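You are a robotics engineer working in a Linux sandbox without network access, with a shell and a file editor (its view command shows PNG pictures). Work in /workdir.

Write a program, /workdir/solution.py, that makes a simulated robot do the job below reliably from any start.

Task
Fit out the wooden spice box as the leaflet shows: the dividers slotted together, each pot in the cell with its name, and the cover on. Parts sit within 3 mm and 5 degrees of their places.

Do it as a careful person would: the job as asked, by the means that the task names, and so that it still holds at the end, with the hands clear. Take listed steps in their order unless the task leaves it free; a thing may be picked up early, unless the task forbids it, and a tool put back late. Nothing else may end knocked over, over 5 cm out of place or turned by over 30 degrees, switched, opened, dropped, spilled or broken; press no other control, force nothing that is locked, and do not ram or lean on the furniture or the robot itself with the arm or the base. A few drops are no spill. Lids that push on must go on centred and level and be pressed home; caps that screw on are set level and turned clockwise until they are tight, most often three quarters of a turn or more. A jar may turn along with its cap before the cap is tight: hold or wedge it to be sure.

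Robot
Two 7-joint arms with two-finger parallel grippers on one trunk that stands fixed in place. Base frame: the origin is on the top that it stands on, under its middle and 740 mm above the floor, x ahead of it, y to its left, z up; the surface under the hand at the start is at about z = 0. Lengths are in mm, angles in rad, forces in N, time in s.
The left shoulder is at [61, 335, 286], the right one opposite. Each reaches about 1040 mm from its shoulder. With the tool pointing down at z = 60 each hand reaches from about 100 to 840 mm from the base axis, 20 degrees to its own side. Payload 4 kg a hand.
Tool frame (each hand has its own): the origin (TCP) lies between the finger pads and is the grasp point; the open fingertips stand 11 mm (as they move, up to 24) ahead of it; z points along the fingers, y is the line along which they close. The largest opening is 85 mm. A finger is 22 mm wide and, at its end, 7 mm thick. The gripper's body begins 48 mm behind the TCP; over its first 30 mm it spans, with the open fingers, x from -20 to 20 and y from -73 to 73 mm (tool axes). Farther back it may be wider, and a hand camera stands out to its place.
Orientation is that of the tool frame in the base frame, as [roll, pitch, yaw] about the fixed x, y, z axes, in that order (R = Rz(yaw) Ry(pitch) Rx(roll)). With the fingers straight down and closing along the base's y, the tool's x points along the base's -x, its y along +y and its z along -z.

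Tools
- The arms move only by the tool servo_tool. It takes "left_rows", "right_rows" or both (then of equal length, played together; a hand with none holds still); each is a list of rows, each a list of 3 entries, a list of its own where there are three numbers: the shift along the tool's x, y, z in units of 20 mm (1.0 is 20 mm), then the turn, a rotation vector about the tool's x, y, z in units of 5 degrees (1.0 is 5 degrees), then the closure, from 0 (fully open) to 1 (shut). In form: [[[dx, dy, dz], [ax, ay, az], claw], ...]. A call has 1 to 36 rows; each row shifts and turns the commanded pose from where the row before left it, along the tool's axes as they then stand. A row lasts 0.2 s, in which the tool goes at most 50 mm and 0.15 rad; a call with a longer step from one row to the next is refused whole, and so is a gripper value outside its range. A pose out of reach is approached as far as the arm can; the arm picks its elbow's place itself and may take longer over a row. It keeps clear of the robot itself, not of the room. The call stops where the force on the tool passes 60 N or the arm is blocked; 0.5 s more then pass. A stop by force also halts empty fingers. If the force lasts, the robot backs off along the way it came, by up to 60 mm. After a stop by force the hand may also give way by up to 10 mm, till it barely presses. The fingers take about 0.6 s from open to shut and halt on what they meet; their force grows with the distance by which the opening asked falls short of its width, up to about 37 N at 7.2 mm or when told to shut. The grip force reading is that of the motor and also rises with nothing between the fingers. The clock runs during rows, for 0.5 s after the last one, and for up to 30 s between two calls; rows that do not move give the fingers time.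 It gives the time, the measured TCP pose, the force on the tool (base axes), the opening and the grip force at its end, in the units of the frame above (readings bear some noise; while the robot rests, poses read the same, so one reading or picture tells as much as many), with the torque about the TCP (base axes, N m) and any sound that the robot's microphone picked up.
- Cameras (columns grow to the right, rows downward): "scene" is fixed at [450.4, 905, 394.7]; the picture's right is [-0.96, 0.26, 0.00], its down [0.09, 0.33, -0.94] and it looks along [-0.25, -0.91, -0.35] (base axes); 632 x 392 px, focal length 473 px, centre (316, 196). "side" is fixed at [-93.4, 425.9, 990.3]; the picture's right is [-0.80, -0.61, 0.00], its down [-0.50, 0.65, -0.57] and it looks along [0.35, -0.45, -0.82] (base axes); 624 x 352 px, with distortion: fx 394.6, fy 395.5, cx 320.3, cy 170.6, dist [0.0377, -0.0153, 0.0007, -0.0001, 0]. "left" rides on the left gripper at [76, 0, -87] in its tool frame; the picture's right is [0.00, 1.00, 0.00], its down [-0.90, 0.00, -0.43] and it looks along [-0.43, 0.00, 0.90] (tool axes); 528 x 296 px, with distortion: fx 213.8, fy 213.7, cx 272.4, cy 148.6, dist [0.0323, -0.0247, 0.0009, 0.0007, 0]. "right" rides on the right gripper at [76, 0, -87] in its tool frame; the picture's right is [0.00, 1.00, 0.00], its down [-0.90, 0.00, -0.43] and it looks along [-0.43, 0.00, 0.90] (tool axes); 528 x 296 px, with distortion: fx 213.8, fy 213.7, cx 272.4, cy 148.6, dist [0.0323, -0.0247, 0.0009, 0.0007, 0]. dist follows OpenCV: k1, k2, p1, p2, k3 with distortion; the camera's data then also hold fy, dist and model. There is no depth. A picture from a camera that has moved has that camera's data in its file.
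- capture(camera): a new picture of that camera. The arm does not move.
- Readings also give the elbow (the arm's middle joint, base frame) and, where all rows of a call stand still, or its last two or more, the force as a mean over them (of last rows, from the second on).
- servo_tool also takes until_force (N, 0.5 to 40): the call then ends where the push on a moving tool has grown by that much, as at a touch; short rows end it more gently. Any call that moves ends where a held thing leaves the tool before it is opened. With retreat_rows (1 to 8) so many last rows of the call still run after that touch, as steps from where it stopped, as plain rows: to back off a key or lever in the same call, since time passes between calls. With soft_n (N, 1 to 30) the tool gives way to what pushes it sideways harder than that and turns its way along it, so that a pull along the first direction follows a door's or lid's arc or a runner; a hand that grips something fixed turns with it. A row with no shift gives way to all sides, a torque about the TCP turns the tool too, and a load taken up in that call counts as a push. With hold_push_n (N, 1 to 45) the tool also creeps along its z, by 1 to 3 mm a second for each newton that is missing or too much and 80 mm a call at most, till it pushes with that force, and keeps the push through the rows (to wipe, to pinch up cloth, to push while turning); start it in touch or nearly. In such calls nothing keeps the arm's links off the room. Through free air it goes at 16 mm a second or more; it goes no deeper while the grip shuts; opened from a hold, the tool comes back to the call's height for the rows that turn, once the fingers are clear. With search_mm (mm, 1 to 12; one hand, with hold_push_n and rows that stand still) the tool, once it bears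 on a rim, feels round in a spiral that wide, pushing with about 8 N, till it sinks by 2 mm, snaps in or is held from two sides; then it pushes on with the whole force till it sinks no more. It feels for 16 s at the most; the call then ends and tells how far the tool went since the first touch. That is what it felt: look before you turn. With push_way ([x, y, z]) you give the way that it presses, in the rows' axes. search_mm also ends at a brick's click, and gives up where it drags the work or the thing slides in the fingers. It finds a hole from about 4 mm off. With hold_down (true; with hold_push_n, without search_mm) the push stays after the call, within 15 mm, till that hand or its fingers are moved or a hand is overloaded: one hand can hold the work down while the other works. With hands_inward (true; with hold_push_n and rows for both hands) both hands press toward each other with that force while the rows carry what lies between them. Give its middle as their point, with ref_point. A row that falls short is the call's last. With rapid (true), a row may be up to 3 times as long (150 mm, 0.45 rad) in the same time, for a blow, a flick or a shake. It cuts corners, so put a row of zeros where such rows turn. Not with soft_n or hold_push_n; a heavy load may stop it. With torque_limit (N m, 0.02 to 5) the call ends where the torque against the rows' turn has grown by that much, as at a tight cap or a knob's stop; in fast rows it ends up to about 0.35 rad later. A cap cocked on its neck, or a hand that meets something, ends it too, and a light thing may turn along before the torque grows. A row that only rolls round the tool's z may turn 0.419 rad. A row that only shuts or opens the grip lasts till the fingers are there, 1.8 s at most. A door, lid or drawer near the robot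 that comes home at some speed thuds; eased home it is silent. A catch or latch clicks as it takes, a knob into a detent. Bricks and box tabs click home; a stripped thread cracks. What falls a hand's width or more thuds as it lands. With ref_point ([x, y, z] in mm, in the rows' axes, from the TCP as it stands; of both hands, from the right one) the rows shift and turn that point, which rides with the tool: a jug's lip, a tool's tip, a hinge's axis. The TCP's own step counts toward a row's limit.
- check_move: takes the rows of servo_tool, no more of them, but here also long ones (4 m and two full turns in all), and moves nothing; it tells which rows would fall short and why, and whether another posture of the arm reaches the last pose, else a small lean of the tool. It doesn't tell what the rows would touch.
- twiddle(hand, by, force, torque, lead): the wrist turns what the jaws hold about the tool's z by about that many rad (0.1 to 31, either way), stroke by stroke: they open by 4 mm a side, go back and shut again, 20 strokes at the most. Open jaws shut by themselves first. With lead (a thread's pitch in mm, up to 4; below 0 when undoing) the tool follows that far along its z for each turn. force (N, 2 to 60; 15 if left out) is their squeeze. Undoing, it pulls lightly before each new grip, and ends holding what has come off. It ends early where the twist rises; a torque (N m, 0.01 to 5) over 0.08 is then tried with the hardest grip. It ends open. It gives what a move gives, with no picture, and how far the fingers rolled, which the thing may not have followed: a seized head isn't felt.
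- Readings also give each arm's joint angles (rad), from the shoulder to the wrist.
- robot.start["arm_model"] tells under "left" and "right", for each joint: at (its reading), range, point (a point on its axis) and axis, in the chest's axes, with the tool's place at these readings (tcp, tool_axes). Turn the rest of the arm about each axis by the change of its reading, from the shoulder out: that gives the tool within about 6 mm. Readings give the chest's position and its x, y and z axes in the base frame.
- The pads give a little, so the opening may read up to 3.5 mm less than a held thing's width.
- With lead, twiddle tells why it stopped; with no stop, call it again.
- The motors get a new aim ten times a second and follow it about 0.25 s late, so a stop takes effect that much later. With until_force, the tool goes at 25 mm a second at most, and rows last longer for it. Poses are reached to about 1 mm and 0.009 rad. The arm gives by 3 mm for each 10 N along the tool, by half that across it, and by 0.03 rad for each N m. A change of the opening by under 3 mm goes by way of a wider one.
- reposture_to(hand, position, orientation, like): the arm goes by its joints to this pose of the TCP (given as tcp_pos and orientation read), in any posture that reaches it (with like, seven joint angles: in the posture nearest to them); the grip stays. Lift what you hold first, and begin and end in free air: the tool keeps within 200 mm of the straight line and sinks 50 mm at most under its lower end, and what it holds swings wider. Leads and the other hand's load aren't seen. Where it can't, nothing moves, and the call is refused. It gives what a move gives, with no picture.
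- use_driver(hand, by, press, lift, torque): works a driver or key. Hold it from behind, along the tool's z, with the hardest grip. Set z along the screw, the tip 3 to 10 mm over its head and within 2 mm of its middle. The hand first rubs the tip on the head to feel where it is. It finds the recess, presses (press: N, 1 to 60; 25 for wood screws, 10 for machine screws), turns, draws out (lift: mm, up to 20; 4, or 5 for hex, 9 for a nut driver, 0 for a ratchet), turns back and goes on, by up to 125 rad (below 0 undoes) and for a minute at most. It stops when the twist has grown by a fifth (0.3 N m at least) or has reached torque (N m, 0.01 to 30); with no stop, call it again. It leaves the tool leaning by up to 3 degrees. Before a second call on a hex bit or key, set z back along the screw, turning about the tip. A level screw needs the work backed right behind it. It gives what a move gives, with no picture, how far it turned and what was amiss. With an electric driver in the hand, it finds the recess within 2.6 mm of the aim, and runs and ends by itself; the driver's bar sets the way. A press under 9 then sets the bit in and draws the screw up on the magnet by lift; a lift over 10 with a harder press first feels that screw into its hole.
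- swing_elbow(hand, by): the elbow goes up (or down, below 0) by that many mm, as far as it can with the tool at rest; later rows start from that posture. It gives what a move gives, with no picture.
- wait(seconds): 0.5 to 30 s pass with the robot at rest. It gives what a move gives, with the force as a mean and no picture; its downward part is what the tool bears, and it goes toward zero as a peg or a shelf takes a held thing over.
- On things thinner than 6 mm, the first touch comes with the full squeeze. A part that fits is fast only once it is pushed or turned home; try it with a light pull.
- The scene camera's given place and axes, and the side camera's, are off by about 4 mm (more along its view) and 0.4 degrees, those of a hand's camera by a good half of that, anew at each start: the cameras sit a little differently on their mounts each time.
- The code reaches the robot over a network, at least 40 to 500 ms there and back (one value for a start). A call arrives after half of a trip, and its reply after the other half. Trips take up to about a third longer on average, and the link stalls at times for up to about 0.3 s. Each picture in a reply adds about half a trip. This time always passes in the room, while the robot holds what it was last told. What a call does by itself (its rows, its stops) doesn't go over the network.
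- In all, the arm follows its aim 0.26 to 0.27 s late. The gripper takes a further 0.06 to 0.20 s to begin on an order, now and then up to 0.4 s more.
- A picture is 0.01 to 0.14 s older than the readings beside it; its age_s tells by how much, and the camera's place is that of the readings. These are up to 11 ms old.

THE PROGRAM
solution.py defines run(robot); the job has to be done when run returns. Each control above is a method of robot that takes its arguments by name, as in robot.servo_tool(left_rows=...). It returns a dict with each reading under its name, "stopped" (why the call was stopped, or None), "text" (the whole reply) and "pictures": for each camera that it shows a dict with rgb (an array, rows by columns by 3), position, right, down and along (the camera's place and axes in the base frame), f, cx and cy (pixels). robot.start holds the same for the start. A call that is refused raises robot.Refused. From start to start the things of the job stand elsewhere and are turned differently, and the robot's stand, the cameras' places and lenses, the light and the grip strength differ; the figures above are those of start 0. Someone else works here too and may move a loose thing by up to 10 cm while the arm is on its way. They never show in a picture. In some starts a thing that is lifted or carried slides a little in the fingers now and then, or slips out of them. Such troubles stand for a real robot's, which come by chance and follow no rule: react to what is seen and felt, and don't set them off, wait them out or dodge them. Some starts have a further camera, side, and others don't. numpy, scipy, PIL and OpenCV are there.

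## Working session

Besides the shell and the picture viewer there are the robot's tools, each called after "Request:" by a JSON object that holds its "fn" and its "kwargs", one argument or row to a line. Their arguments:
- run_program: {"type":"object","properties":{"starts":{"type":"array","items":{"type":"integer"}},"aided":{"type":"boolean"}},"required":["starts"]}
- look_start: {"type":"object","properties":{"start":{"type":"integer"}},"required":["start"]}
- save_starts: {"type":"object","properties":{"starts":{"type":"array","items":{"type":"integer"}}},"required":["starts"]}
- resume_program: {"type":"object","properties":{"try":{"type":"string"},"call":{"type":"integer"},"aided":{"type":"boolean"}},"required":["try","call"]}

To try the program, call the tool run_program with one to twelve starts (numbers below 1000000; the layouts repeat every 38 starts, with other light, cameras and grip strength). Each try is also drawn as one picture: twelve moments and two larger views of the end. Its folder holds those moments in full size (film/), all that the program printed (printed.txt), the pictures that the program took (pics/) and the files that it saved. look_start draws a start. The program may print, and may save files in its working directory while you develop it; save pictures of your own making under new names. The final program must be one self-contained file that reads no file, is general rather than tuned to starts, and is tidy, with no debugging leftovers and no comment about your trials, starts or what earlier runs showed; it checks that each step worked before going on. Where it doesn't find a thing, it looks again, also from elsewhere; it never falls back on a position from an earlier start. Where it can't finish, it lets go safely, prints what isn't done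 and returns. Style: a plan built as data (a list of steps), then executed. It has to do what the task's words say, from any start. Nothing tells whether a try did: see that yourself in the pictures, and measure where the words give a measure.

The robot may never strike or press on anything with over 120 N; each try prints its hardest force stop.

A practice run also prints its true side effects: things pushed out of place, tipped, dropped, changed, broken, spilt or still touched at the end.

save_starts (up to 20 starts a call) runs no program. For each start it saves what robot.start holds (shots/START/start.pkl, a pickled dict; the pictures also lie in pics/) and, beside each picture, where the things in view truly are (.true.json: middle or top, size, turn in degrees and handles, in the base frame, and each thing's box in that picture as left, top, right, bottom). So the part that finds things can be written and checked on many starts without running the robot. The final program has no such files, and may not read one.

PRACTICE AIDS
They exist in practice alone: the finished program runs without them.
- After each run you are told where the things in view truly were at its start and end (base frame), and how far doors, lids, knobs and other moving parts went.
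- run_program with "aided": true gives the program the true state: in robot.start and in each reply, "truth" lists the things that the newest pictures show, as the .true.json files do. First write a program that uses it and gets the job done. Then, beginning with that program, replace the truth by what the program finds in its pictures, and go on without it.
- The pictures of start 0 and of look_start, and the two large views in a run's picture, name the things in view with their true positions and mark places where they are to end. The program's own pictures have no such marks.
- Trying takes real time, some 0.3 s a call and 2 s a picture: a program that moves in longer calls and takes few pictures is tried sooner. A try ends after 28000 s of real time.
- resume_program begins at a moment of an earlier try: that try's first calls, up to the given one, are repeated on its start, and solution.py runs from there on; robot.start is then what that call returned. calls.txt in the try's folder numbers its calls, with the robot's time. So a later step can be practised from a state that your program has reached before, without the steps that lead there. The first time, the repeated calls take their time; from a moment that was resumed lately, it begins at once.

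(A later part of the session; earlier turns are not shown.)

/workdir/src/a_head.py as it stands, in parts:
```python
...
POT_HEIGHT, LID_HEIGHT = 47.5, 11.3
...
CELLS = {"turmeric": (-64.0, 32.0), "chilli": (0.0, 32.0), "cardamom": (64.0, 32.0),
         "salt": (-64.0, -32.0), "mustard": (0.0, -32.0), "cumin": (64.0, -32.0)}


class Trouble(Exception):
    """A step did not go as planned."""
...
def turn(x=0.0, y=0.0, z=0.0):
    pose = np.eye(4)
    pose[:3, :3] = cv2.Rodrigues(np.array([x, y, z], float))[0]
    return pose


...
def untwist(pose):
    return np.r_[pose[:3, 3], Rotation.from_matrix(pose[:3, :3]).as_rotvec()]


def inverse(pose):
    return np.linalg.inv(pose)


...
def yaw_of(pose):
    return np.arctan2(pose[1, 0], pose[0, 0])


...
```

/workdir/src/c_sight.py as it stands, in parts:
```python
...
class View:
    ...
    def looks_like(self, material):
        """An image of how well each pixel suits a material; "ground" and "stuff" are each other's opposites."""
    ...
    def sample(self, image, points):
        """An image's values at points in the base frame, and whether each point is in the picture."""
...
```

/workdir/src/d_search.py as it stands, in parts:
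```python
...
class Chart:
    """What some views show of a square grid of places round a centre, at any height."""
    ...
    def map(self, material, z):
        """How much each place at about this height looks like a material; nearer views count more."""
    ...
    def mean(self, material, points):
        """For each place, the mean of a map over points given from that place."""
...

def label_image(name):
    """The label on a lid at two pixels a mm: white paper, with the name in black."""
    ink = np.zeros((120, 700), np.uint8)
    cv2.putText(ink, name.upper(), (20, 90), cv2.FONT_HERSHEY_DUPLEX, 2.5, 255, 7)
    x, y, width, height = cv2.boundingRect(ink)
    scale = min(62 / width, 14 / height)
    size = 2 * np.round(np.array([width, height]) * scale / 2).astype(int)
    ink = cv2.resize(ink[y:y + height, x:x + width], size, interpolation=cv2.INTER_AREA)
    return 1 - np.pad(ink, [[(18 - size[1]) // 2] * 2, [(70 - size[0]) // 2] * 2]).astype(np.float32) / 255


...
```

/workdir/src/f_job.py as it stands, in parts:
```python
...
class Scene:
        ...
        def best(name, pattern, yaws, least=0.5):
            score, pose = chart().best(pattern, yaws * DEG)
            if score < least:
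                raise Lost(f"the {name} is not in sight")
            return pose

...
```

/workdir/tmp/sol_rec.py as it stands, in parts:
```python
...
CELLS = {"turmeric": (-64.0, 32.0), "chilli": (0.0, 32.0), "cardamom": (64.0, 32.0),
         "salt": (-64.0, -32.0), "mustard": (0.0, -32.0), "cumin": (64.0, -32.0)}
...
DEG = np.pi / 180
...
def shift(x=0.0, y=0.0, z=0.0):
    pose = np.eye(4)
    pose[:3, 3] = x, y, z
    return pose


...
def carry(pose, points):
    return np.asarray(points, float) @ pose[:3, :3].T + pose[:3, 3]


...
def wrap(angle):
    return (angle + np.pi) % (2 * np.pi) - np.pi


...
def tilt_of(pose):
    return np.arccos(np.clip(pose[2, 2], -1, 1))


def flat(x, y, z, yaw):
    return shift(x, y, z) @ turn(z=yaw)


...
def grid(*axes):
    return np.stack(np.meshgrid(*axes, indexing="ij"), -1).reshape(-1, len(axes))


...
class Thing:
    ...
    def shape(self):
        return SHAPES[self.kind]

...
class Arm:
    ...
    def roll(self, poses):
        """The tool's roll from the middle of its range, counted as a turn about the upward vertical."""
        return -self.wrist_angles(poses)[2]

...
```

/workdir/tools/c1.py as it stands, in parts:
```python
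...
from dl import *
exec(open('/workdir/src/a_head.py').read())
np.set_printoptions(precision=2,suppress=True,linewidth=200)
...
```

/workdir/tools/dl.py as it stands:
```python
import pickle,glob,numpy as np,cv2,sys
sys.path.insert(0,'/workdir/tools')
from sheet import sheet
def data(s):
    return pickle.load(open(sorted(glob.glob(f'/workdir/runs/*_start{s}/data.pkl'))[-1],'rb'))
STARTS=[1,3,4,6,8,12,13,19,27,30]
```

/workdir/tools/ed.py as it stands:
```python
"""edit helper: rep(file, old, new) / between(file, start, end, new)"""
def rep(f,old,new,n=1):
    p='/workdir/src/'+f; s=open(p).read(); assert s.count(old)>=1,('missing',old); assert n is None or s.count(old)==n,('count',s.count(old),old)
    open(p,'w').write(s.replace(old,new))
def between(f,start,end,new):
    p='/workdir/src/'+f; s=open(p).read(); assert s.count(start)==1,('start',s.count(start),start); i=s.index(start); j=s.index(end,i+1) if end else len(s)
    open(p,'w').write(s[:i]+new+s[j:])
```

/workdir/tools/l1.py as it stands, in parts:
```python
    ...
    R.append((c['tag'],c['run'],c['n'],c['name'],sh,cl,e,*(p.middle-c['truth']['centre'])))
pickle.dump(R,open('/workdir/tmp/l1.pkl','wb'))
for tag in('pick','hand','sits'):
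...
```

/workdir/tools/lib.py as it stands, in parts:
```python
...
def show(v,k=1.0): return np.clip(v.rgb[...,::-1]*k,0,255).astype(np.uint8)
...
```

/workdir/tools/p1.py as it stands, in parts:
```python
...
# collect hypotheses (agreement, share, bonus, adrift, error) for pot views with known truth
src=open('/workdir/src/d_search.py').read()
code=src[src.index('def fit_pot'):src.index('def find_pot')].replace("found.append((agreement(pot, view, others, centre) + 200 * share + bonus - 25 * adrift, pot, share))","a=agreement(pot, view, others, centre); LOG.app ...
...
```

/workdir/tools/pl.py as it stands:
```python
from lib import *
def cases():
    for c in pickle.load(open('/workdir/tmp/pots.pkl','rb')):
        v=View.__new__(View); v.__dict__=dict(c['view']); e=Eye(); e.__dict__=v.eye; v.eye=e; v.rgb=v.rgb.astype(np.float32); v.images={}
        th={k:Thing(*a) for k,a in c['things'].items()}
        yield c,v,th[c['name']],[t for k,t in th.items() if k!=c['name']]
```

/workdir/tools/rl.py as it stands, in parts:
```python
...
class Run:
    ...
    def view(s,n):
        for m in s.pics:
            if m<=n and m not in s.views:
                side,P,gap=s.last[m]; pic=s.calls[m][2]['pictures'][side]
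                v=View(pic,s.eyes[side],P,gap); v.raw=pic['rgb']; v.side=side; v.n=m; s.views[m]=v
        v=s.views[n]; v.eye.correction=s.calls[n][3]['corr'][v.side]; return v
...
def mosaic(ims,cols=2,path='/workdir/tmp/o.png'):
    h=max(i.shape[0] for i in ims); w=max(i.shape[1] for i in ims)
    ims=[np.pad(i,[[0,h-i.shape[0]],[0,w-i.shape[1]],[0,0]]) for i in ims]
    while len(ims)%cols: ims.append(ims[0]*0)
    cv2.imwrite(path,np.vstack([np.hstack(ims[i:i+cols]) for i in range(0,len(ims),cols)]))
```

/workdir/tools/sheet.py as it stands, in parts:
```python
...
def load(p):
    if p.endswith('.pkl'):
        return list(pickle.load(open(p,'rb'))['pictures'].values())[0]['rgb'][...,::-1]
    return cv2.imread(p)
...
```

```bash
cd /workdir/tools; python3 - <<'E'
from pl import *
R=pickle.load(open('/workdir/tmp/l1.pkl','rb'))
bad={(r[1],r[2]):r for r in R if (r[0]!='hand' and (abs(r[6])>4 or r[4]<0.45 and r[0]=='sits')) or (r[0]=='hand' and abs(r[6])>4 and r[5]>0.42)}
ims=[]
for c,v,p,o in cases():
    if (c['run'],c['n']) in bad:
        r=bad[c['run'],c['n']]; P=flat(*c['truth']['centre'],c['truth']['yaw']*DEG)@shift(z=23.75)
        if c['truth']['tilt']>3: P=flat(*carry(p.pose,[0,0,47.5]),c['truth']['yaw']*DEG)
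        pts=carry(P,grid(np.arange(30,-30,-.4),np.arange(-30,30,.4),[0])[:,[1,0,2]]).reshape(150,150,3)
        im=np.clip(v.sample(v.rgb,pts)[0][...,::-1],0,255).astype(np.uint8).copy(); im=np.pad(im,[[26,0],[0,0],[0,0]])
        cv2.putText(im,'%s %s #%d'%(r[0],r[1][:3]+r[1][9:],r[2]),(0,10),0,.38,(255,255,255)); cv2.putText(im,'sh%.2f cl%.2f e%.0f'%r[4:7],(0,22),0,.38,(255,255,255)); ims.append(im)
from rl import mosaic
mosaic(ims[:30],10); print(len(ims))
E
```

```text
32
```

View /workdir/tmp/o.png

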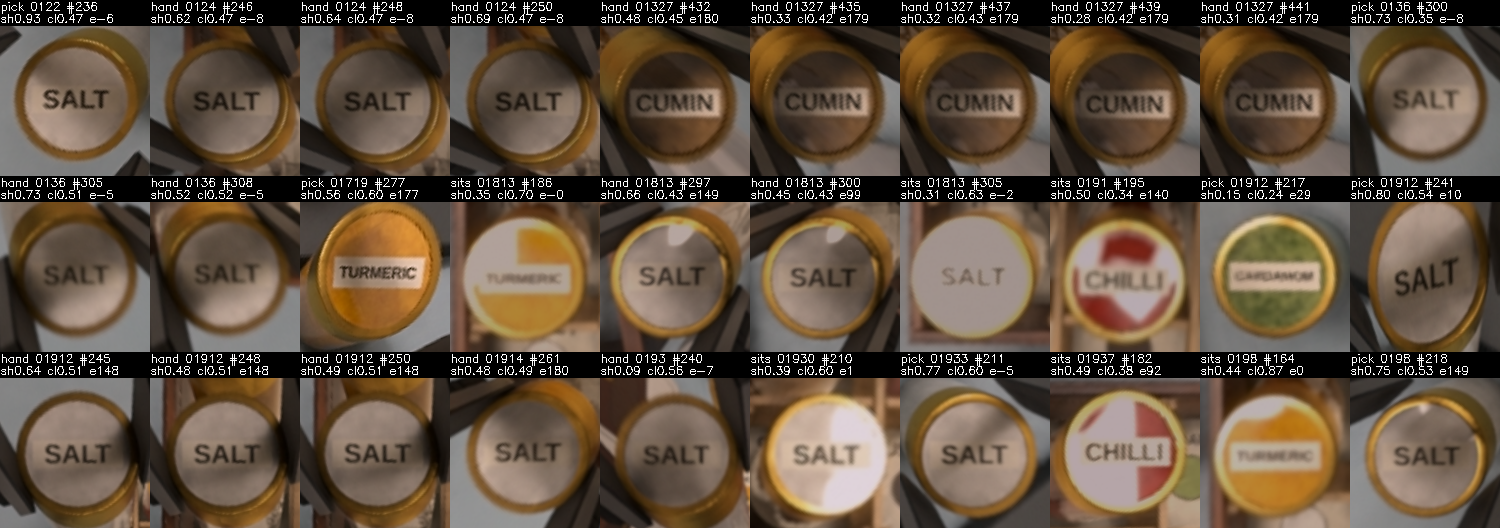

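```bash
cd /workdir/tools; cat > l2.py <<'E'
from pl import *
R={(r[1],r[2]):r for r in pickle.load(open('/workdir/tmp/l1.pkl','rb'))}
out=[]
for c,v,p,o in cases():
    r=R[c['run'],c['n']]
    if c['truth']['tilt']>2 or tilt_of(p.pose)>5*DEG: continue
    mid=np.array(c['truth']['centre'])+r[7:10]
    P=flat(*mid,c['truth']['yaw']*DEG)@shift(z=23.75)
    pts=carry(P,grid(np.arange(26,-26.1,-.25),np.arange(-26,26.1,.25),[0])[:,[1,0,2]]).reshape(209,209,3)
    im,seen=v.sample(v.rgb,pts); out.append((c['name'],c['tag'],r[4:7],im.astype(np.float16),seen))
pickle.dump(out,open('/workdir/tmp/lids.pkl','wb'))
ims=[]; means={}
for name in CELLS:
    L=[im.astype(np.float32)[...,1] for n,t,r,im,_ in out if n==name and abs(r[2])<1.5 and r[1]>.5 and t=='pick']
    hp=[np.log(x+12)-cv2.GaussianBlur(np.log(x+12),(0,0),6) for x in L]; m=hp[0]
    for it in range(3):
        sh=[]
        for h in hp:
            s=cv2.matchTemplate(h[74:135,24:185],m[84:125,34:175],cv2.TM_CCOEFF_NORMED); i,j=np.unravel_index(s.argmax(),s.shape); sh.append((10-i,10-j))
        sh=np.array(sh); sh=sh-np.median(sh,0).astype(int)
        m=np.mean([np.roll(h,s,(0,1)) for h,s in zip(hp,sh)],0)
    M=np.mean([np.roll(x,s,(0,1)) for x,s in zip(L,sh)],0); means[name]=M
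    T=np.pad(cv2.resize(label_image(name),None,fx=2,fy=2),[[12,12],[34,35]])
    ims.append(cv2.resize(np.vstack([cv2.normalize(M[74:135],None,0,255,cv2.NORM_MINMAX),T*255]),None,fx=2,fy=2)[...,None].repeat(3,2).astype(np.uint8))
pickle.dump(means,open('/workdir/tmp/means.pkl','wb'))
from rl import mosaic
mosaic(ims,3)
E
python3 l2.py; python3 -c "
import PIL; print(PIL.__version__)"
```

```text
12.3.0
```

View /workdir/tmp/o.png

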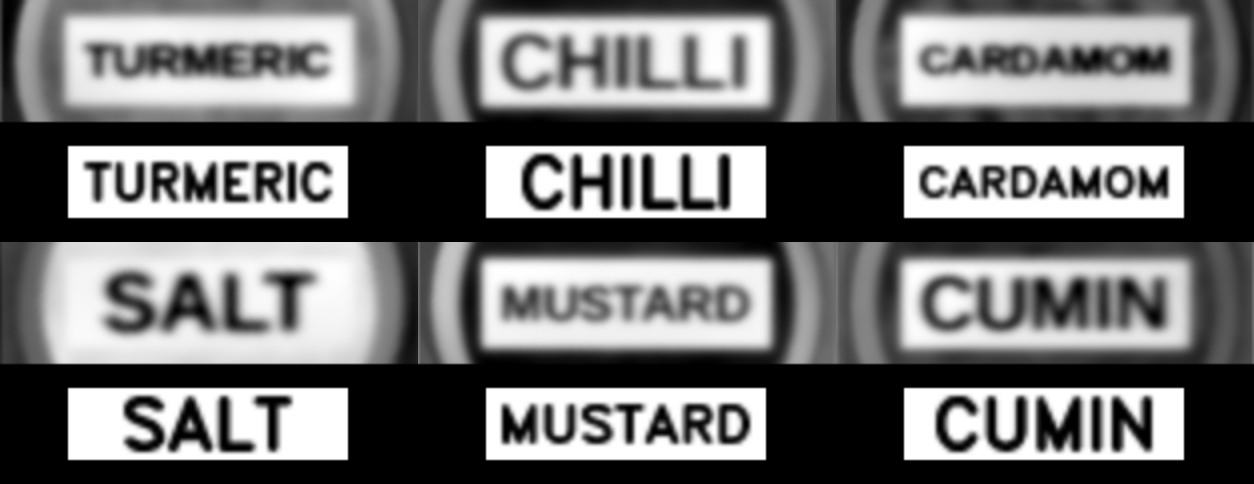

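```bash
cd /workdir/tools; cat > l3.py <<'E'
from lib import *
means=pickle.load(open('/workdir/tmp/means.pkl','rb'))
def text(name,w,h,thick,font=cv2.FONT_HERSHEY_DUPLEX,k=4,size=(209,61)):
    ink=np.zeros((120,800),np.uint8); cv2.putText(ink,name.upper(),(20,90),font,2.5,255,thick)
    x,y,W,H=cv2.boundingRect(ink); sx,sy=w*k/W,h*k/H
    ink=cv2.GaussianBlur(ink.astype(np.float32)/255,(0,0),0.5*k/sx,sigmaY=0.5*k/sy)
    return 1-cv2.warpAffine(ink,np.array([[sx,0,(size[0]-1)/2-sx*(x+W/2-.5)],[0,sy,(size[1]-1)/2-sy*(y+H/2-.5)]]),size)
for name in CELLS:
    M=means[name][74:135].astype(np.float32); best=[]
    for font in (0,2):
      for th in (3,7,10):
        for w in np.arange(25,33.1,.25):
            for h in np.arange(3.5,8,.25):
                T=text(name,w,h,th,font)[14:47,38:171]; s=cv2.matchTemplate(M[10:51,34:175],T,cv2.TM_CCOEFF_NORMED); best.append((s.max(),font,th,w,h,np.unravel_index(s.argmax(),s.shape)))
    b=max(best); print(name,np.round(b[:5],2),b[5], np.round(max(x for x in best if x[1:3]==(2,7))[:5],2))
E
python3 l3.py; python3 -c "import cv2; print(cv2.__version__)"
```

```text
turmeric [ 0.98  0.   10.   30.75  4.  ] (np.int64(4), np.int64(3)) [ 0.96  2.    7.   30.5   4.  ]
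chilli [ 0.94  0.   10.   30.25  6.75] (np.int64(5), np.int64(1)) [ 0.92  2.    7.   30.25  6.75]
cardamom [ 0.97  2.   10.   31.    3.75] (np.int64(3), np.int64(4)) [ 0.96  2.    7.   30.75  3.5 ]
salt [ 0.97  2.   10.   26.25  7.5 ] (np.int64(4), np.int64(4)) [ 0.97  2.    7.   26.    7.25]
mustard [ 0.97  2.   10.   30.5   4.5 ] (np.int64(4), np.int64(3)) [ 0.97  2.    7.   30.5   4.25]
cumin [ 0.95  0.   10.   30.5   6.75] (np.int64(4), np.int64(3)) [ 0.92  2.    7.   30.25  6.75]
4.12.0
```

```bash
cd /workdir/tools; cat > l4.py <<'E'
from lib import *
import time
LET={"turmeric":(30.7,4.0),"chilli":(30.3,6.7),"cardamom":(31,3.8),"salt":(26.2,7.5),"mustard":(30.5,4.5),"cumin":(30.5,6.7)}
def label(name):
    ink=np.zeros((120,800),np.uint8); cv2.putText(ink,name.upper(),(20,90),cv2.FONT_HERSHEY_SIMPLEX,2.5,255,10)
    x,y,w,h=cv2.boundingRect(ink)
    ink=cv2.resize(ink[y:y+h,x:x+w],[int(5*s)*2 for s in LET[name]],interpolation=cv2.INTER_AREA)
    ink=np.pad(ink,[[(115-ink.shape[0])//2]*2,[(365-ink.shape[1])//2]*2])
    lid=np.pad(1-ink/255,[[23,23],[18,18]],constant_values=0.9 if name=='salt' else 0.4)
    return cv2.resize(lid.astype(np.float32),(80,32),interpolation=cv2.INTER_AREA)
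def band(im,s): return im-cv2.GaussianBlur(im,(0,0),s)
D=pickle.load(open('/workdir/tmp/lids.pkl','rb')); rng=np.random.default_rng(0)
angles=np.arange(0,360,1.5)
res={}
for name,tag,r,im,seen in D[int(sys.argv[1])::2]:
    im=im.astype(np.float32); L=cv2.GaussianBlur(label(name),(0,0),1.1)
    for cn,ch in (('g',np.log(im[...,1]+25)),('b',np.log(im[...,2]+25))):
      ch=cv2.resize(cv2.GaussianBlur(ch,(0,0),.7),None,fx=1,fy=1)
      for s in (2.5,5):
        B=band(ch,2*s); sc={}
        P=[cv2.warpAffine(B,np.array([[2*np.cos(a),2*np.sin(a),104-2*np.cos(a)*44.5-2*np.sin(a)*20.5],[-2*np.sin(a),2*np.cos(a),104+2*np.sin(a)*44.5-2*np.cos(a)*20.5]]),(90,42),flags=cv2.INTER_LINEAR|cv2.WARP_INVERSE_MAP) for a in angles*DEG]
        T=band(L,s)
        for tn,(i,j) in (('text',(7,7)),('lid',(2,4))):
            sc[tn]=np.array([cv2.matchTemplate(p[i:-i,j:-j],T[i:-i,j:-j],cv2.TM_CCOEFF_NORMED).max() for p in P])
        sc['both']=(sc['text']+sc['lid'])/2
        for tn,x in sc.items():
            b=x.argmax(); far=np.abs(wrap((angles-angles[b])*DEG))>20*DEG
            res.setdefault((cn,s,tn),[]).append((wrap(angles[b]*DEG)/DEG,x[b],x[b]-x[far].max()))
pickle.dump(res,open(f'/workdir/tmp/l4_{sys.argv[1]}.pkl','wb'))
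E
export OMP_NUM_THREADS=1; (python3 l4.py 0 & python3 l4.py 1; wait); python3 - <<'E'
import pickle,numpy as np
np.set_printoptions(precision=2,suppress=True,linewidth=200)
a,b=[pickle.load(open(f'/workdir/tmp/l4_{i}.pkl','rb')) for i in (0,1)]
for k in a:
    A=np.array(a[k]+b[k]); bad=np.abs(A[:,0])>4
    print(k,len(A),'bad',bad.sum(),'rms %.2f'%np.sqrt((A[~bad,0]**2).mean()),'score good',np.percentile(A[~bad,1],[1,5,50]),'bad max',np.sort(A[bad,1])[-3:],'margin good',np.percentile(A[~bad,2],[1,5,50]),np.sort(A[bad,2])[-2:])
E
```

```text
('g', 2.5, 'text') 918 bad 9 rms 0.54 score good [0.7  0.78 0.88] bad max [0.36 0.36 0.45] margin good [0.13 0.19 0.35] [0.08 0.14]
('g', 2.5, 'lid') 918 bad 8 rms 0.42 score good [0.65 0.76 0.87] bad max [0.29 0.3  0.37] margin good [0.09 0.12 0.24] [0.06 0.1 ]
('g', 2.5, 'both') 918 bad 9 rms 0.44 score good [0.68 0.78 0.87] bad max [0.32 0.33 0.41] margin good [0.11 0.16 0.29] [0.08 0.12]
('g', 5, 'text') 918 bad 8 rms 0.54 score good [0.77 0.84 0.92] bad max [0.38 0.48 0.52] margin good [0.06 0.1  0.24] [0.1  0.12]
('g', 5, 'lid') 918 bad 8 rms 0.41 score good [0.63 0.78 0.9 ] bad max [0.32 0.39 0.45] margin good [0.05 0.06 0.14] [0.08 0.09]
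('g', 5, 'both') 918 bad 8 rms 0.42 score good [0.73 0.81 0.91] bad max [0.35 0.43 0.49] margin good [0.05 0.08 0.19] [0.1  0.11]
('b', 2.5, 'text') 918 bad 9 rms 0.54 score good [0.7  0.78 0.87] bad max [0.35 0.37 0.44] margin good [0.12 0.18 0.34] [0.07 0.11]
('b', 2.5, 'lid') 918 bad 8 rms 0.41 score good [0.62 0.74 0.86] bad max [0.27 0.31 0.36] margin good [0.07 0.11 0.22] [0.06 0.09]
('b', 2.5, 'both') 918 bad 8 rms 0.43 score good [0.67 0.77 0.87] bad max [0.3  0.33 0.4 ] margin good [0.09 0.14 0.28] [0.06 0.1 ]
('b', 5, 'text') 918 bad 8 rms 0.57 score good [0.76 0.83 0.91] bad max [0.4  0.5  0.52] margin good [0.05 0.08 0.23] [0.08 0.09]
('b', 5, 'lid') 918 bad 9 rms 0.39 score good [0.6  0.77 0.9 ] bad max [0.35 0.4  0.43] margin good [0.04 0.05 0.15] [0.06 0.06]
('b', 5, 'both') 918 bad 9 rms 0.42 score good [0.7 0.8 0.9] bad max [0.37 0.44 0.47] margin good [0.04 0.07 0.19] [0.07 0.08]
```

```bash
cd /workdir/tools; python3 - <<'E'
from ed import *
between('d_search.py','def label_image(name):',None,'''def fine_detail(image):
    return image - cv2.GaussianBlur(image, (0, 0), 2.5)


def label_image(name):
    """The middle of a lid at two pixels a mm: a white label with the name in black."""
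    ink = np.zeros((120, 800), np.uint8)
    cv2.putText(ink, name.upper(), (20, 90), cv2.FONT_HERSHEY_SIMPLEX, 2.5, 255, 10)
    x, y, width, height = cv2.boundingRect(ink)
    size = 2 * np.round(5 * np.array(LETTERING[name])).astype(int)
    ink = cv2.resize(ink[y:y + height, x:x + width], size, interpolation=cv2.INTER_AREA)
    label = 1 - np.pad(ink, [[(114 - size[1]) // 2] * 2, [(364 - size[0]) // 2] * 2]) / np.float32(255)
    lid = np.pad(label, [[23, 23], [18, 18]], constant_values=0.9 if name == "salt" else 0.4)
    lid = cv2.GaussianBlur(cv2.resize(lid, (80, 32), interpolation=cv2.INTER_AREA), (0, 0), 1.1)
    return fine_detail(lid)[2:-2, 4:-4]


def read_label(name, pose, view, reach=3):
    """A pot's pose, turned and shifted by up to reach to where its name shows best, and how clearly it does."""
    half = int(2 * reach) + 42
    axis = (np.arange(2 * half) - half + 0.5) / 2
    points = carry(pose, grid(-axis, axis, [POT_HEIGHT])[:, [1, 0, 2]]).reshape(2 * half, 2 * half, 3)
    lid, label = fine_detail(np.log(view.sample(view.rgb, points)[0][..., 1] + 25)), label_image(name)
    margins = (np.array(lid.shape) - label.shape) // 2 - int(2 * reach)

    def match(angle):
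        turned = cv2.warpAffine(lid, cv2.getRotationMatrix2D((half - 0.5, half - 0.5), -angle, 1), lid.shape)
        scores = cv2.matchTemplate(turned[margins[0]:-margins[0], margins[1]:-margins[1]], label, cv2.TM_CCOEFF_NORMED)
        _, score, _, (column, row) = cv2.minMaxLoc(scores)
        return score, angle, (column - int(2 * reach)) / 2, (int(2 * reach) - row) / 2

    rough = max(map(match, np.arange(0.0, 360, 3)))[1]
    score, angle, x, y = max(map(match, rough + np.arange(-2, 2.1, 0.5)))
    return pose @ turn(z=angle * DEG) @ shift(x, y), score
''')
rep('a_head.py','''         "salt": (-64.0, -32.0), "mustard": (0.0, -32.0), "cumin": (64.0, -32.0)}
''','''         "salt": (-64.0, -32.0), "mustard": (0.0, -32.0), "cumin": (64.0, -32.0)}
LETTERING = {"turmeric": (30.7, 4.0), "chilli": (30.3, 6.7), "cardamom": (31.0, 3.8),      # width and height
             "salt": (26.2, 7.5), "mustard": (30.5, 4.5), "cumin": (30.5, 6.7)}
''')
E
cat > l5.py <<'E'
from pl import *
import time
R={(r[1],r[2]):r for r in pickle.load(open('/workdir/tmp/l1.pkl','rb'))}; A=[]; t0=time.time()
for c,v,p,o in cases():
    r=R[c['run'],c['n']]
    if c['truth']['tilt']>2: continue
    P=shift(*(np.array(c['truth']['centre'])+r[7:10]-p.middle))@p.pose
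    Q,s=read_label(c['name'],P,v); other=max(read_label(k,P,v)[1] for k in CELLS if k!=c['name']) if len(A)%8==0 else np.nan
    e=carry(Q,[0,0,23.75])-c['truth']['centre']
    bx=[t for t in o if t.kind=='box'][0]
    A.append((('pick','hand','sits').index(c['tag']),s,other,wrap(yaw_of(Q)-c['truth']['yaw']*DEG)/DEG,*e[:2],*r[7:9],r[4],*untwist(inverse(P)@Q)[:2]))
A=np.array(A); print('%.0f ms'%((time.time()-t0)/len(A)*1000))
for k in range(3):
    B=A[A[:,0]==k]; g=B[:,1]>.55; print(k,len(B),(~g).sum(),'yaw',np.percentile(np.abs(B[g,3]),[50,95,100]),'label xy',np.percentile(np.hypot(B[g,4],B[g,5]),[50,90,99]),'edge xy',np.percentile(np.hypot(B[g,6],B[g,7]),[50,90,99]),'mean',np.percentile(np.hypot(B[g,4]+B[g,6],B[g,5]+B[g,7])/2,[50,90,99]),'other',np.nanpercentile(B[:,2],[50,95,100]),'margin',np.nanmin(B[g,1]-B[g,2]),'diff',np.percentile(np.hypot(B[g,9],B[g,10]),[50,90,99]))
E
python3 l5.py; grep -m1 -A11 " survey " ../runs/019_start9/trace.txt | grep divider
```

```text
161 ms
0 373 3 yaw [0.49 1.   1.5 ] label xy [0.79 1.41 2.47] edge xy [0.83 1.49 2.01] mean [0.75 1.36 2.06] other [0.61 0.73 0.75] margin 0.054281771183013916 diff [0.5  0.71 1.53]
1 398 9 yaw [0.37 0.96 1.6 ] label xy [0.93 1.84 3.44] edge xy [0.86 1.54 2.19] mean [0.84 1.6  2.26] other [0.64 0.73 0.75] margin 0.07865142822265625 diff [0.5  1.12 3.22]
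2 149 0 yaw [0.38 0.86 2.  ] label xy [0.86 1.55 1.86] edge xy [0.91 1.43 2.39] mean [0.86 1.43 1.97] other [0.65 0.76 0.76] margin 0.11376947164535522 diff [0.5  0.71 1.7 ]
        long divider [374.  360.   37.6  45.    0. ]
        left divider [374.  388.   37.6 162.    0. ]
        right divider [398.  368.   37.6 117.    0. ]
```

```bash
cd /workdir/tools; python3 - <<'E'
from rl import *
r=Run('019_start9'); vs=[r.view(n) for n in r.pics[:5]]
ims=[]
for v in vs[:2]:
    ims.append(np.hstack([show(v),(v.looks_like('beech')*v.free*255).astype(np.uint8)[...,None].repeat(3,2)]))
ch=Chart(vs,(370,360),148,1)
ims.append(np.hstack([(ch.map(m,z)*255).astype(np.uint8)[::-1,::-1,None].repeat(3,2) for m,z in (('beech',37.6),('beech',25),('ground',25))]))
mosaic(ims,1)
E
```

```text
(no output)
```

View /workdir/tmp/o.png

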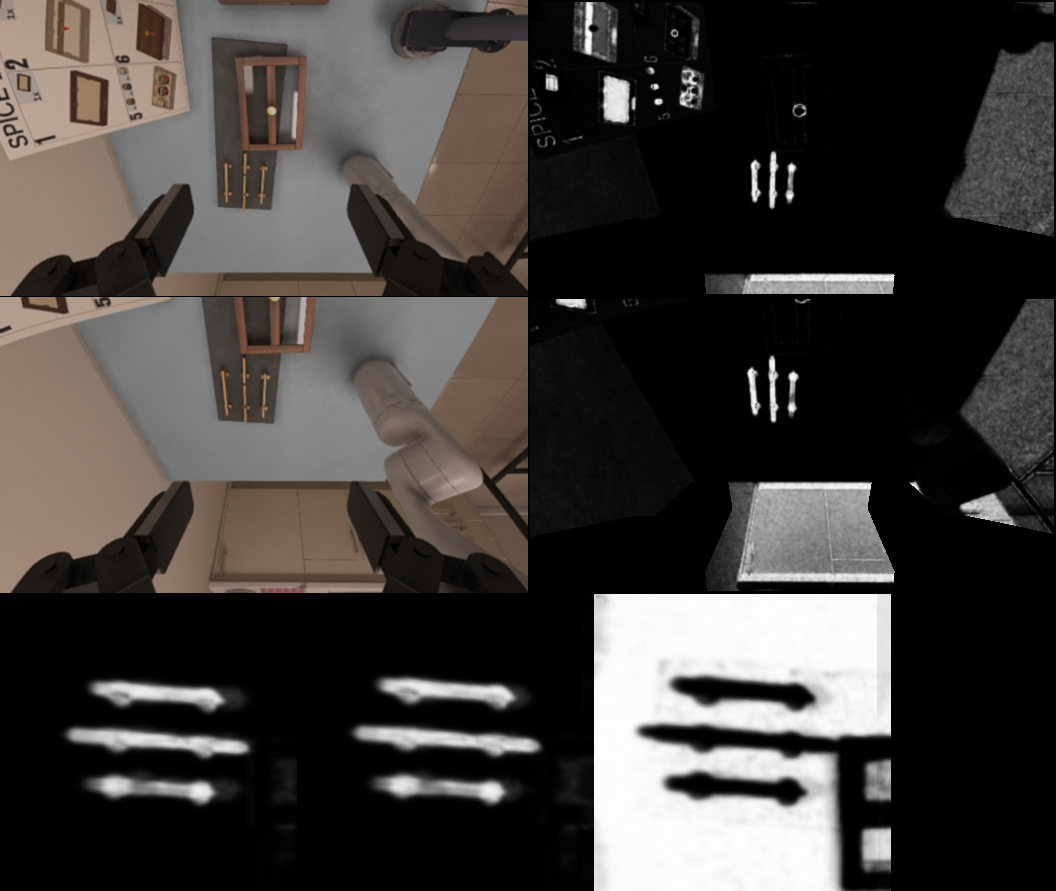

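```bash
cd /workdir; ls; wc -l src/*; cat src/a_head.py src/b_shapes.py
```

```text
build.sh
hist
pics
runs
shots
solution.py
src
start0
tmp
tools
   126 src/a_head.py
   171 src/b_shapes.py
   245 src/c_sight.py
   234 src/d_search.py
    65 src/dev_collect.py
    62 src/dev_ins.py
    82 src/dev_rec.py
   301 src/e_arm.py
   698 src/f_job.py
  1984 total
"""Fit out the spice box: slot the dividers in, set the six pots in their cells, put the cover on.

Everything is found with the hand cameras. Poses are 4 x 4 matrices in the base frame, lengths
are in mm and angles in rad. The job is the list PLAN at the end of this file.
"""
import copy
import itertools
from collections import namedtuple

import cv2
import numpy as np
from scipy.ndimage import gaussian_filter1d, maximum_filter
from scipy.optimize import linear_sum_assignment
from scipy.spatial.transform import Rotation

# ---------------------------------------------------------------------------------------------
# The parts. The frames of the box, the cover and the pots lie in the middle of their undersides,
# that of a divider in the middle of its top edge; x runs along the long side or the lettering.
# ---------------------------------------------------------------------------------------------
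BOX_OUTER, BOX_LIP, BOX_INNER = (103.8, 71.8), (98.25, 66.25), (94.1, 62.1)     # half sizes
FLOOR_Z, SHOULDER_Z, GUIDE_Z, LIP_Z = 8.5, 30.7, 33.7, 37.7
DOT_RADIUS, DOT_OFFSET = 12.2, -0.95
DIVIDER_HEIGHT, DIVIDER_THICKNESS, NOTCH, CROSSING = 25.6, 4.0, 5.8, 32.0
DIVIDER_HALF = {"long": 93.2, "short": 61.2}
BOARD_Z = 12.0
RACK_TOP = BOARD_Z + DIVIDER_HEIGHT
POT_RADIUS, JAR_RADIUS, WINDOW_RADIUS = 24.5, 23.8, 20.9
POT_HEIGHT, LID_HEIGHT = 47.5, 11.3
COVER_TOP, COVER_WINDOW, COVER_INNER = (103.4, 71.4), (88.3, 56.4), (99.5, 67.2)
COVER_BAR, COVER_HEIGHT, COVER_REST = 8.85, 34.0, 7.0           # it may rest on the edge of a board
KNOB_RADIUS, KNOB_FOOT, KNOB_TOP = 10.8, 45.0, 57.2
LEAFLET_HALF, LEAFLET_SLOPE, LEAFLET_LEAN = 210.0, 306.0, np.radians(30)
CELLS = {"turmeric": (-64.0, 32.0), "chilli": (0.0, 32.0), "cardamom": (64.0, 32.0),
         "salt": (-64.0, -32.0), "mustard": (0.0, -32.0), "cumin": (64.0, -32.0)}
LETTERING = {"turmeric": (30.7, 4.0), "chilli": (30.3, 6.7), "cardamom": (31.0, 3.8),      # width and height
             "salt": (26.2, 7.5), "mustard": (30.5, 4.5), "cumin": (30.5, 6.7)}


class Trouble(Exception):
    """A step did not go as planned."""


class Lost(Trouble):
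    """A thing has to be looked for."""


class Dropped(Lost):
    """The fingers don't hold what they should."""


# ---------------------------------------------------------------------------------------------
# Geometry
# ---------------------------------------------------------------------------------------------
DEG = np.pi / 180
DOWN = np.diag([-1.0, 1.0, -1.0, 1.0])


def shift(x=0.0, y=0.0, z=0.0):
    pose = np.eye(4)
    pose[:3, 3] = x, y, z
    return pose


def turn(x=0.0, y=0.0, z=0.0):
    pose = np.eye(4)
    pose[:3, :3] = cv2.Rodrigues(np.array([x, y, z], float))[0]
    return pose


def twist(six):
    """The pose of a shift and a rotation vector."""
    return shift(*six[:3]) @ turn(*six[3:])


def untwist(pose):
    return np.r_[pose[:3, 3], Rotation.from_matrix(pose[:3, :3]).as_rotvec()]


def inverse(pose):
    return np.linalg.inv(pose)


def carry(pose, points):
    return np.asarray(points, float) @ pose[:3, :3].T + pose[:3, 3]


def unit(vectors):
    return vectors / (np.linalg.norm(vectors, axis=-1, keepdims=True) + 1e-12)


def wrap(angle):
    return (angle + np.pi) % (2 * np.pi) - np.pi


def yaw_of(pose):
    return np.arctan2(pose[1, 0], pose[0, 0])


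def tilt_of(pose):
    return np.arccos(np.clip(pose[2, 2], -1, 1))


def flat(x, y, z, yaw):
    return shift(x, y, z) @ turn(z=yaw)


def pointing_down(point, yaw, lean=0.0):
    """A tool pose; a positive lean swings the fingers toward the camera's side."""
    return flat(*point, yaw) @ DOWN @ turn(y=lean)


def heading(tool):
    """The turn about the vertical of one or more tool poses, which may lean."""
    return np.arctan2(-tool[..., 1, 0] - tool[..., 0, 1], tool[..., 1, 1] - tool[..., 0, 0])


def yaw_and_swing(tool):
    """Split a tool's orientation into its turn about the vertical and its lean."""
    yaw = heading(tool)
    return yaw, untwist(DOWN @ turn(z=-yaw) @ tool)[3:]


def grid(*axes):
    return np.stack(np.meshgrid(*axes, indexing="ij"), -1).reshape(-1, len(axes))


# ---------------------------------------------------------------------------------------------
# Shapes: what the cameras should see, and what the hands must not hit
# ---------------------------------------------------------------------------------------------
MATERIALS = ["table", "board", "walnut", "beech", "paper", "brass", *CELLS]


def cuboid(material, x, y, z):
    return MATERIALS.index(material), False, np.array([x, y, z], float)


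def disc(material, radius, z, x=0.0, y=0.0):
    return MATERIALS.index(material), True, np.array([(x - radius, x + radius), (y - radius, y + radius), z])


def frame(material, outer, inner, z):
    """Four cuboids round a rectangular opening."""
    return ([cuboid(material, (-outer[0], outer[0]), sorted((s * inner[1], s * outer[1])), z) for s in (-1, 1)]
            + [cuboid(material, sorted((s * inner[0], s * outer[0])), (-inner[1], inner[1]), z) for s in (-1, 1)])


class Shape:
    """Cuboids and upright cylinders, square to the shape's own axes."""

    def __init__(self, solids):
        self.material, self.round, spans = map(np.array, zip(*solids))
        self.middle, self.half = spans.mean(-1), np.ptp(spans, axis=-1) / 2
        self.low, self.high = spans[..., 0].min(0), spans[..., 1].max(0)
        points, tangents = [], []
        for middle, half, is_round in zip(self.middle, self.half, self.round):
            if is_round:
                angles = np.linspace(0, 2 * np.pi, 40, endpoint=False)
                for end in (-1, 1)[int(half[2] < 1):]:
                    points += [middle + half * [np.cos(a), np.sin(a), end] for a in angles]
                    tangents += [[-np.sin(a), np.cos(a), 0] for a in angles]
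                continue
            for axis, ends in itertools.product(range(3), grid([-1, 1], [-1, 1])):
                count = max(int(half[axis] / 2), 2)
                shares = (np.arange(count) + 0.5) * 2 / count - 1
                points += [middle + half * np.insert(ends * 1.0, axis, share) for share in shares]
                tangents += [np.eye(3)[axis]] * count
        self.points, self.tangents = np.array(points), np.array(tangents)

    def edges(self, eye):
        """Points and directions of all edges, with the cylinders' outlines as seen from eye."""
        points, tangents = [self.points], [self.tangents]
        for middle, half in zip(self.middle[self.round], self.half[self.round]):
            out = (eye - middle)[:2]
            count = int(half[2] / 1.5)
            if count and np.hypot(*out) > half[0]:
                sides = np.arctan2(out[1], out[0]) + np.arccos(half[0] / np.hypot(*out)) * np.array([-1, 1])
                angle, share = grid(sides, (np.arange(count) + 0.5) * 2 / count - 1).T
                points.append(middle + half * np.c_[np.cos(angle), np.sin(angle), share])
                tangents.append(np.tile([0.0, 0.0, 1.0], (2 * count, 1)))
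        return np.vstack(points), np.vstack(tangents)

    def cast(self, eye, rays):
        """Where rays from eye first meet the shape: distance in ray lengths, material, flat faces' normal."""
        start = (eye - self.middle)[:, None]
        rays = np.where(np.abs(rays) < 1e-9, 1e-9, rays)
        centre, spread = -start / rays, self.half[:, None] / np.abs(rays)
        across = (rays[:, :2] ** 2).sum(-1)
        nearest = -(start[self.round, :, :2] * rays[:, :2]).sum(-1) / across
        chord = nearest ** 2 - ((start[self.round, :, :2] ** 2).sum(-1) - self.half[self.round, :1] ** 2) / across
        centre[self.round, :, :2] = nearest[..., None]
        spread[self.round, :, :2] = (np.sign(chord) * np.sqrt(np.abs(chord)))[..., None]
        enter = (centre - spread).max(-1)
        enter[(enter > (centre + spread).min(-1)) | (enter < 0)] = np.inf
        solid, each = enter.argmin(0), np.arange(len(rays))
        normal = -np.eye(3)[(centre - spread)[solid, each].argmax(-1)] * np.sign(rays)
        normal[self.round[solid], :2] = 0
        return enter[solid, each], self.material[solid], normal

    def distance(self, points):
        """How far points lie from the shape; far ones are measured from the cuboid round it."""
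        def beyond(over):
            return np.linalg.norm(np.maximum(over, 0), axis=-1) + np.minimum(over.max(-1), 0)
        rough = beyond(np.maximum(self.low - points, points - self.high))
        offset = points[rough < 70][:, None] - self.middle
        over = np.abs(offset) - self.half
        over[:, self.round, 0] = np.linalg.norm(offset[:, self.round, :2], axis=-1) - self.half[self.round, 0]
        over[:, self.round, 1] = -np.inf
        rough[rough < 70] = beyond(over).min(-1)
        return rough


def box_shape():
    solids = frame("walnut", BOX_OUTER, BOX_INNER, (0, SHOULDER_Z))
    solids += frame("walnut", BOX_LIP, BOX_INNER, (SHOULDER_Z, LIP_Z))
    long, wide = BOX_INNER
    solids.append(cuboid("paper", (-long, long), (-wide, wide), (0, FLOOR_Z)))
    solids += [disc(name, DOT_RADIUS, (FLOOR_Z, FLOOR_Z + 0.05), x, y + DOT_OFFSET)
               for name, (x, y) in CELLS.items() if name != "salt"]
    for end, side in grid([-1, 1], [-1, 1]):
        beside = np.sort(side * np.array([2.5, 6.5]))
        solids.append(cuboid("beech", sorted((end * (long - 5), end * long)), beside, (FLOOR_Z, GUIDE_Z)))
        solids += [cuboid("beech", x + beside, sorted((end * (wide - 5), end * wide)), (FLOOR_Z, GUIDE_Z))
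                   for x in (-CROSSING, CROSSING)]
    return Shape(solids)


def divider_shape(half, notches, notched):
    """A strip with notches at these x, cut into the span of heights called notched."""
    thick, cuts = (-DIVIDER_THICKNESS / 2, DIVIDER_THICKNESS / 2), [x + s * NOTCH / 2 for x in notches for s in (-1, 1)]
    whole = (-DIVIDER_HEIGHT, notched[0]) if notched[1] == 0 else (notched[1], 0)
    return Shape([cuboid("beech", (-half, half), thick, whole)]
                 + [cuboid("beech", x, thick, notched) for x in np.reshape([-half, *cuts, half], (-1, 2))])


def pot_shape(name):
    return Shape([disc(name, JAR_RADIUS, (0, POT_HEIGHT - LID_HEIGHT)),
                  disc("brass", POT_RADIUS, (POT_HEIGHT - LID_HEIGHT, POT_HEIGHT)),
                  disc(name, WINDOW_RADIUS, (POT_HEIGHT, POT_HEIGHT + 0.1))])


def cover_shape():
    top = (COVER_HEIGHT - 5, COVER_HEIGHT)
    return Shape(frame("walnut", BOX_OUTER, COVER_INNER, (0, top[0]))
                 + frame("walnut", COVER_TOP, COVER_WINDOW, top)
                 + [cuboid("walnut", (-COVER_WINDOW[0], COVER_WINDOW[0]), (-COVER_BAR, COVER_BAR), top),
                    disc("brass", 7.5, (COVER_HEIGHT, KNOB_FOOT)),
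                    disc("brass", KNOB_RADIUS, (KNOB_FOOT, KNOB_TOP))])


SHAPES = {"box": box_shape(), "cover": cover_shape(),
          "long": divider_shape(DIVIDER_HALF["long"], (-CROSSING, CROSSING), (-DIVIDER_HEIGHT / 2, 0)),
          "short": divider_shape(DIVIDER_HALF["short"], (0,), (-DIVIDER_HEIGHT, -DIVIDER_HEIGHT / 2)),
          "leaflet": Shape([cuboid("paper", (-LEAFLET_HALF, LEAFLET_HALF), (0, 2), (0, LEAFLET_SLOPE))]),
          "stand": Shape([cuboid("paper", (-LEAFLET_HALF, LEAFLET_HALF), (z * np.tan(LEAFLET_LEAN), 200), (0, z))
                          for z in (40, 120, 200)]),
          **{name: pot_shape(name) for name in CELLS}}


class Thing:
    def __init__(self, kind, pose):
        self.kind, self.pose = kind, pose

    @property
    def shape(self):
        return SHAPES[self.kind]

    @property
    def middle(self):
        return carry(self.pose, (self.shape.low + self.shape.high) / 2)

    @property
    def corners(self):
        """The eight corners round each of its solids."""
        return carry(self.pose, self.shape.middle[:, None] + self.shape.half[:, None] * grid(*[(-1, 1)] * 3))

    def distance(self, points):
        return self.shape.distance(carry(inverse(self.pose), points))


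def cast(things, eye, rays):
    """Distance, material, upward share of the normal and thing's number for each ray; -1 is no thing."""
    depth, material = np.full(len(rays), np.inf), np.zeros(len(rays), int)
    upward, owner = np.ones(len(rays)), np.full(len(rays), -1)
    for number, thing in enumerate(things):
        start, ways = carry(inverse(thing.pose), eye), rays @ thing.pose[:3, :3]
        low, high = thing.shape.low, thing.shape.high
        miss = np.linalg.norm(np.cross(unit(ways), (low + high) / 2 - start), axis=-1)
        near = np.flatnonzero(miss < np.linalg.norm(high - low) / 2)
        if len(near):
            far, stuff, normal = thing.shape.cast(start, ways[near])
            first = far < depth[near]
            near = near[first]
            depth[near], material[near], owner[near] = far[first], stuff[first], number
            upward[near] = normal[first] @ thing.pose[2, :3]
    return depth, material, upward, owner
```

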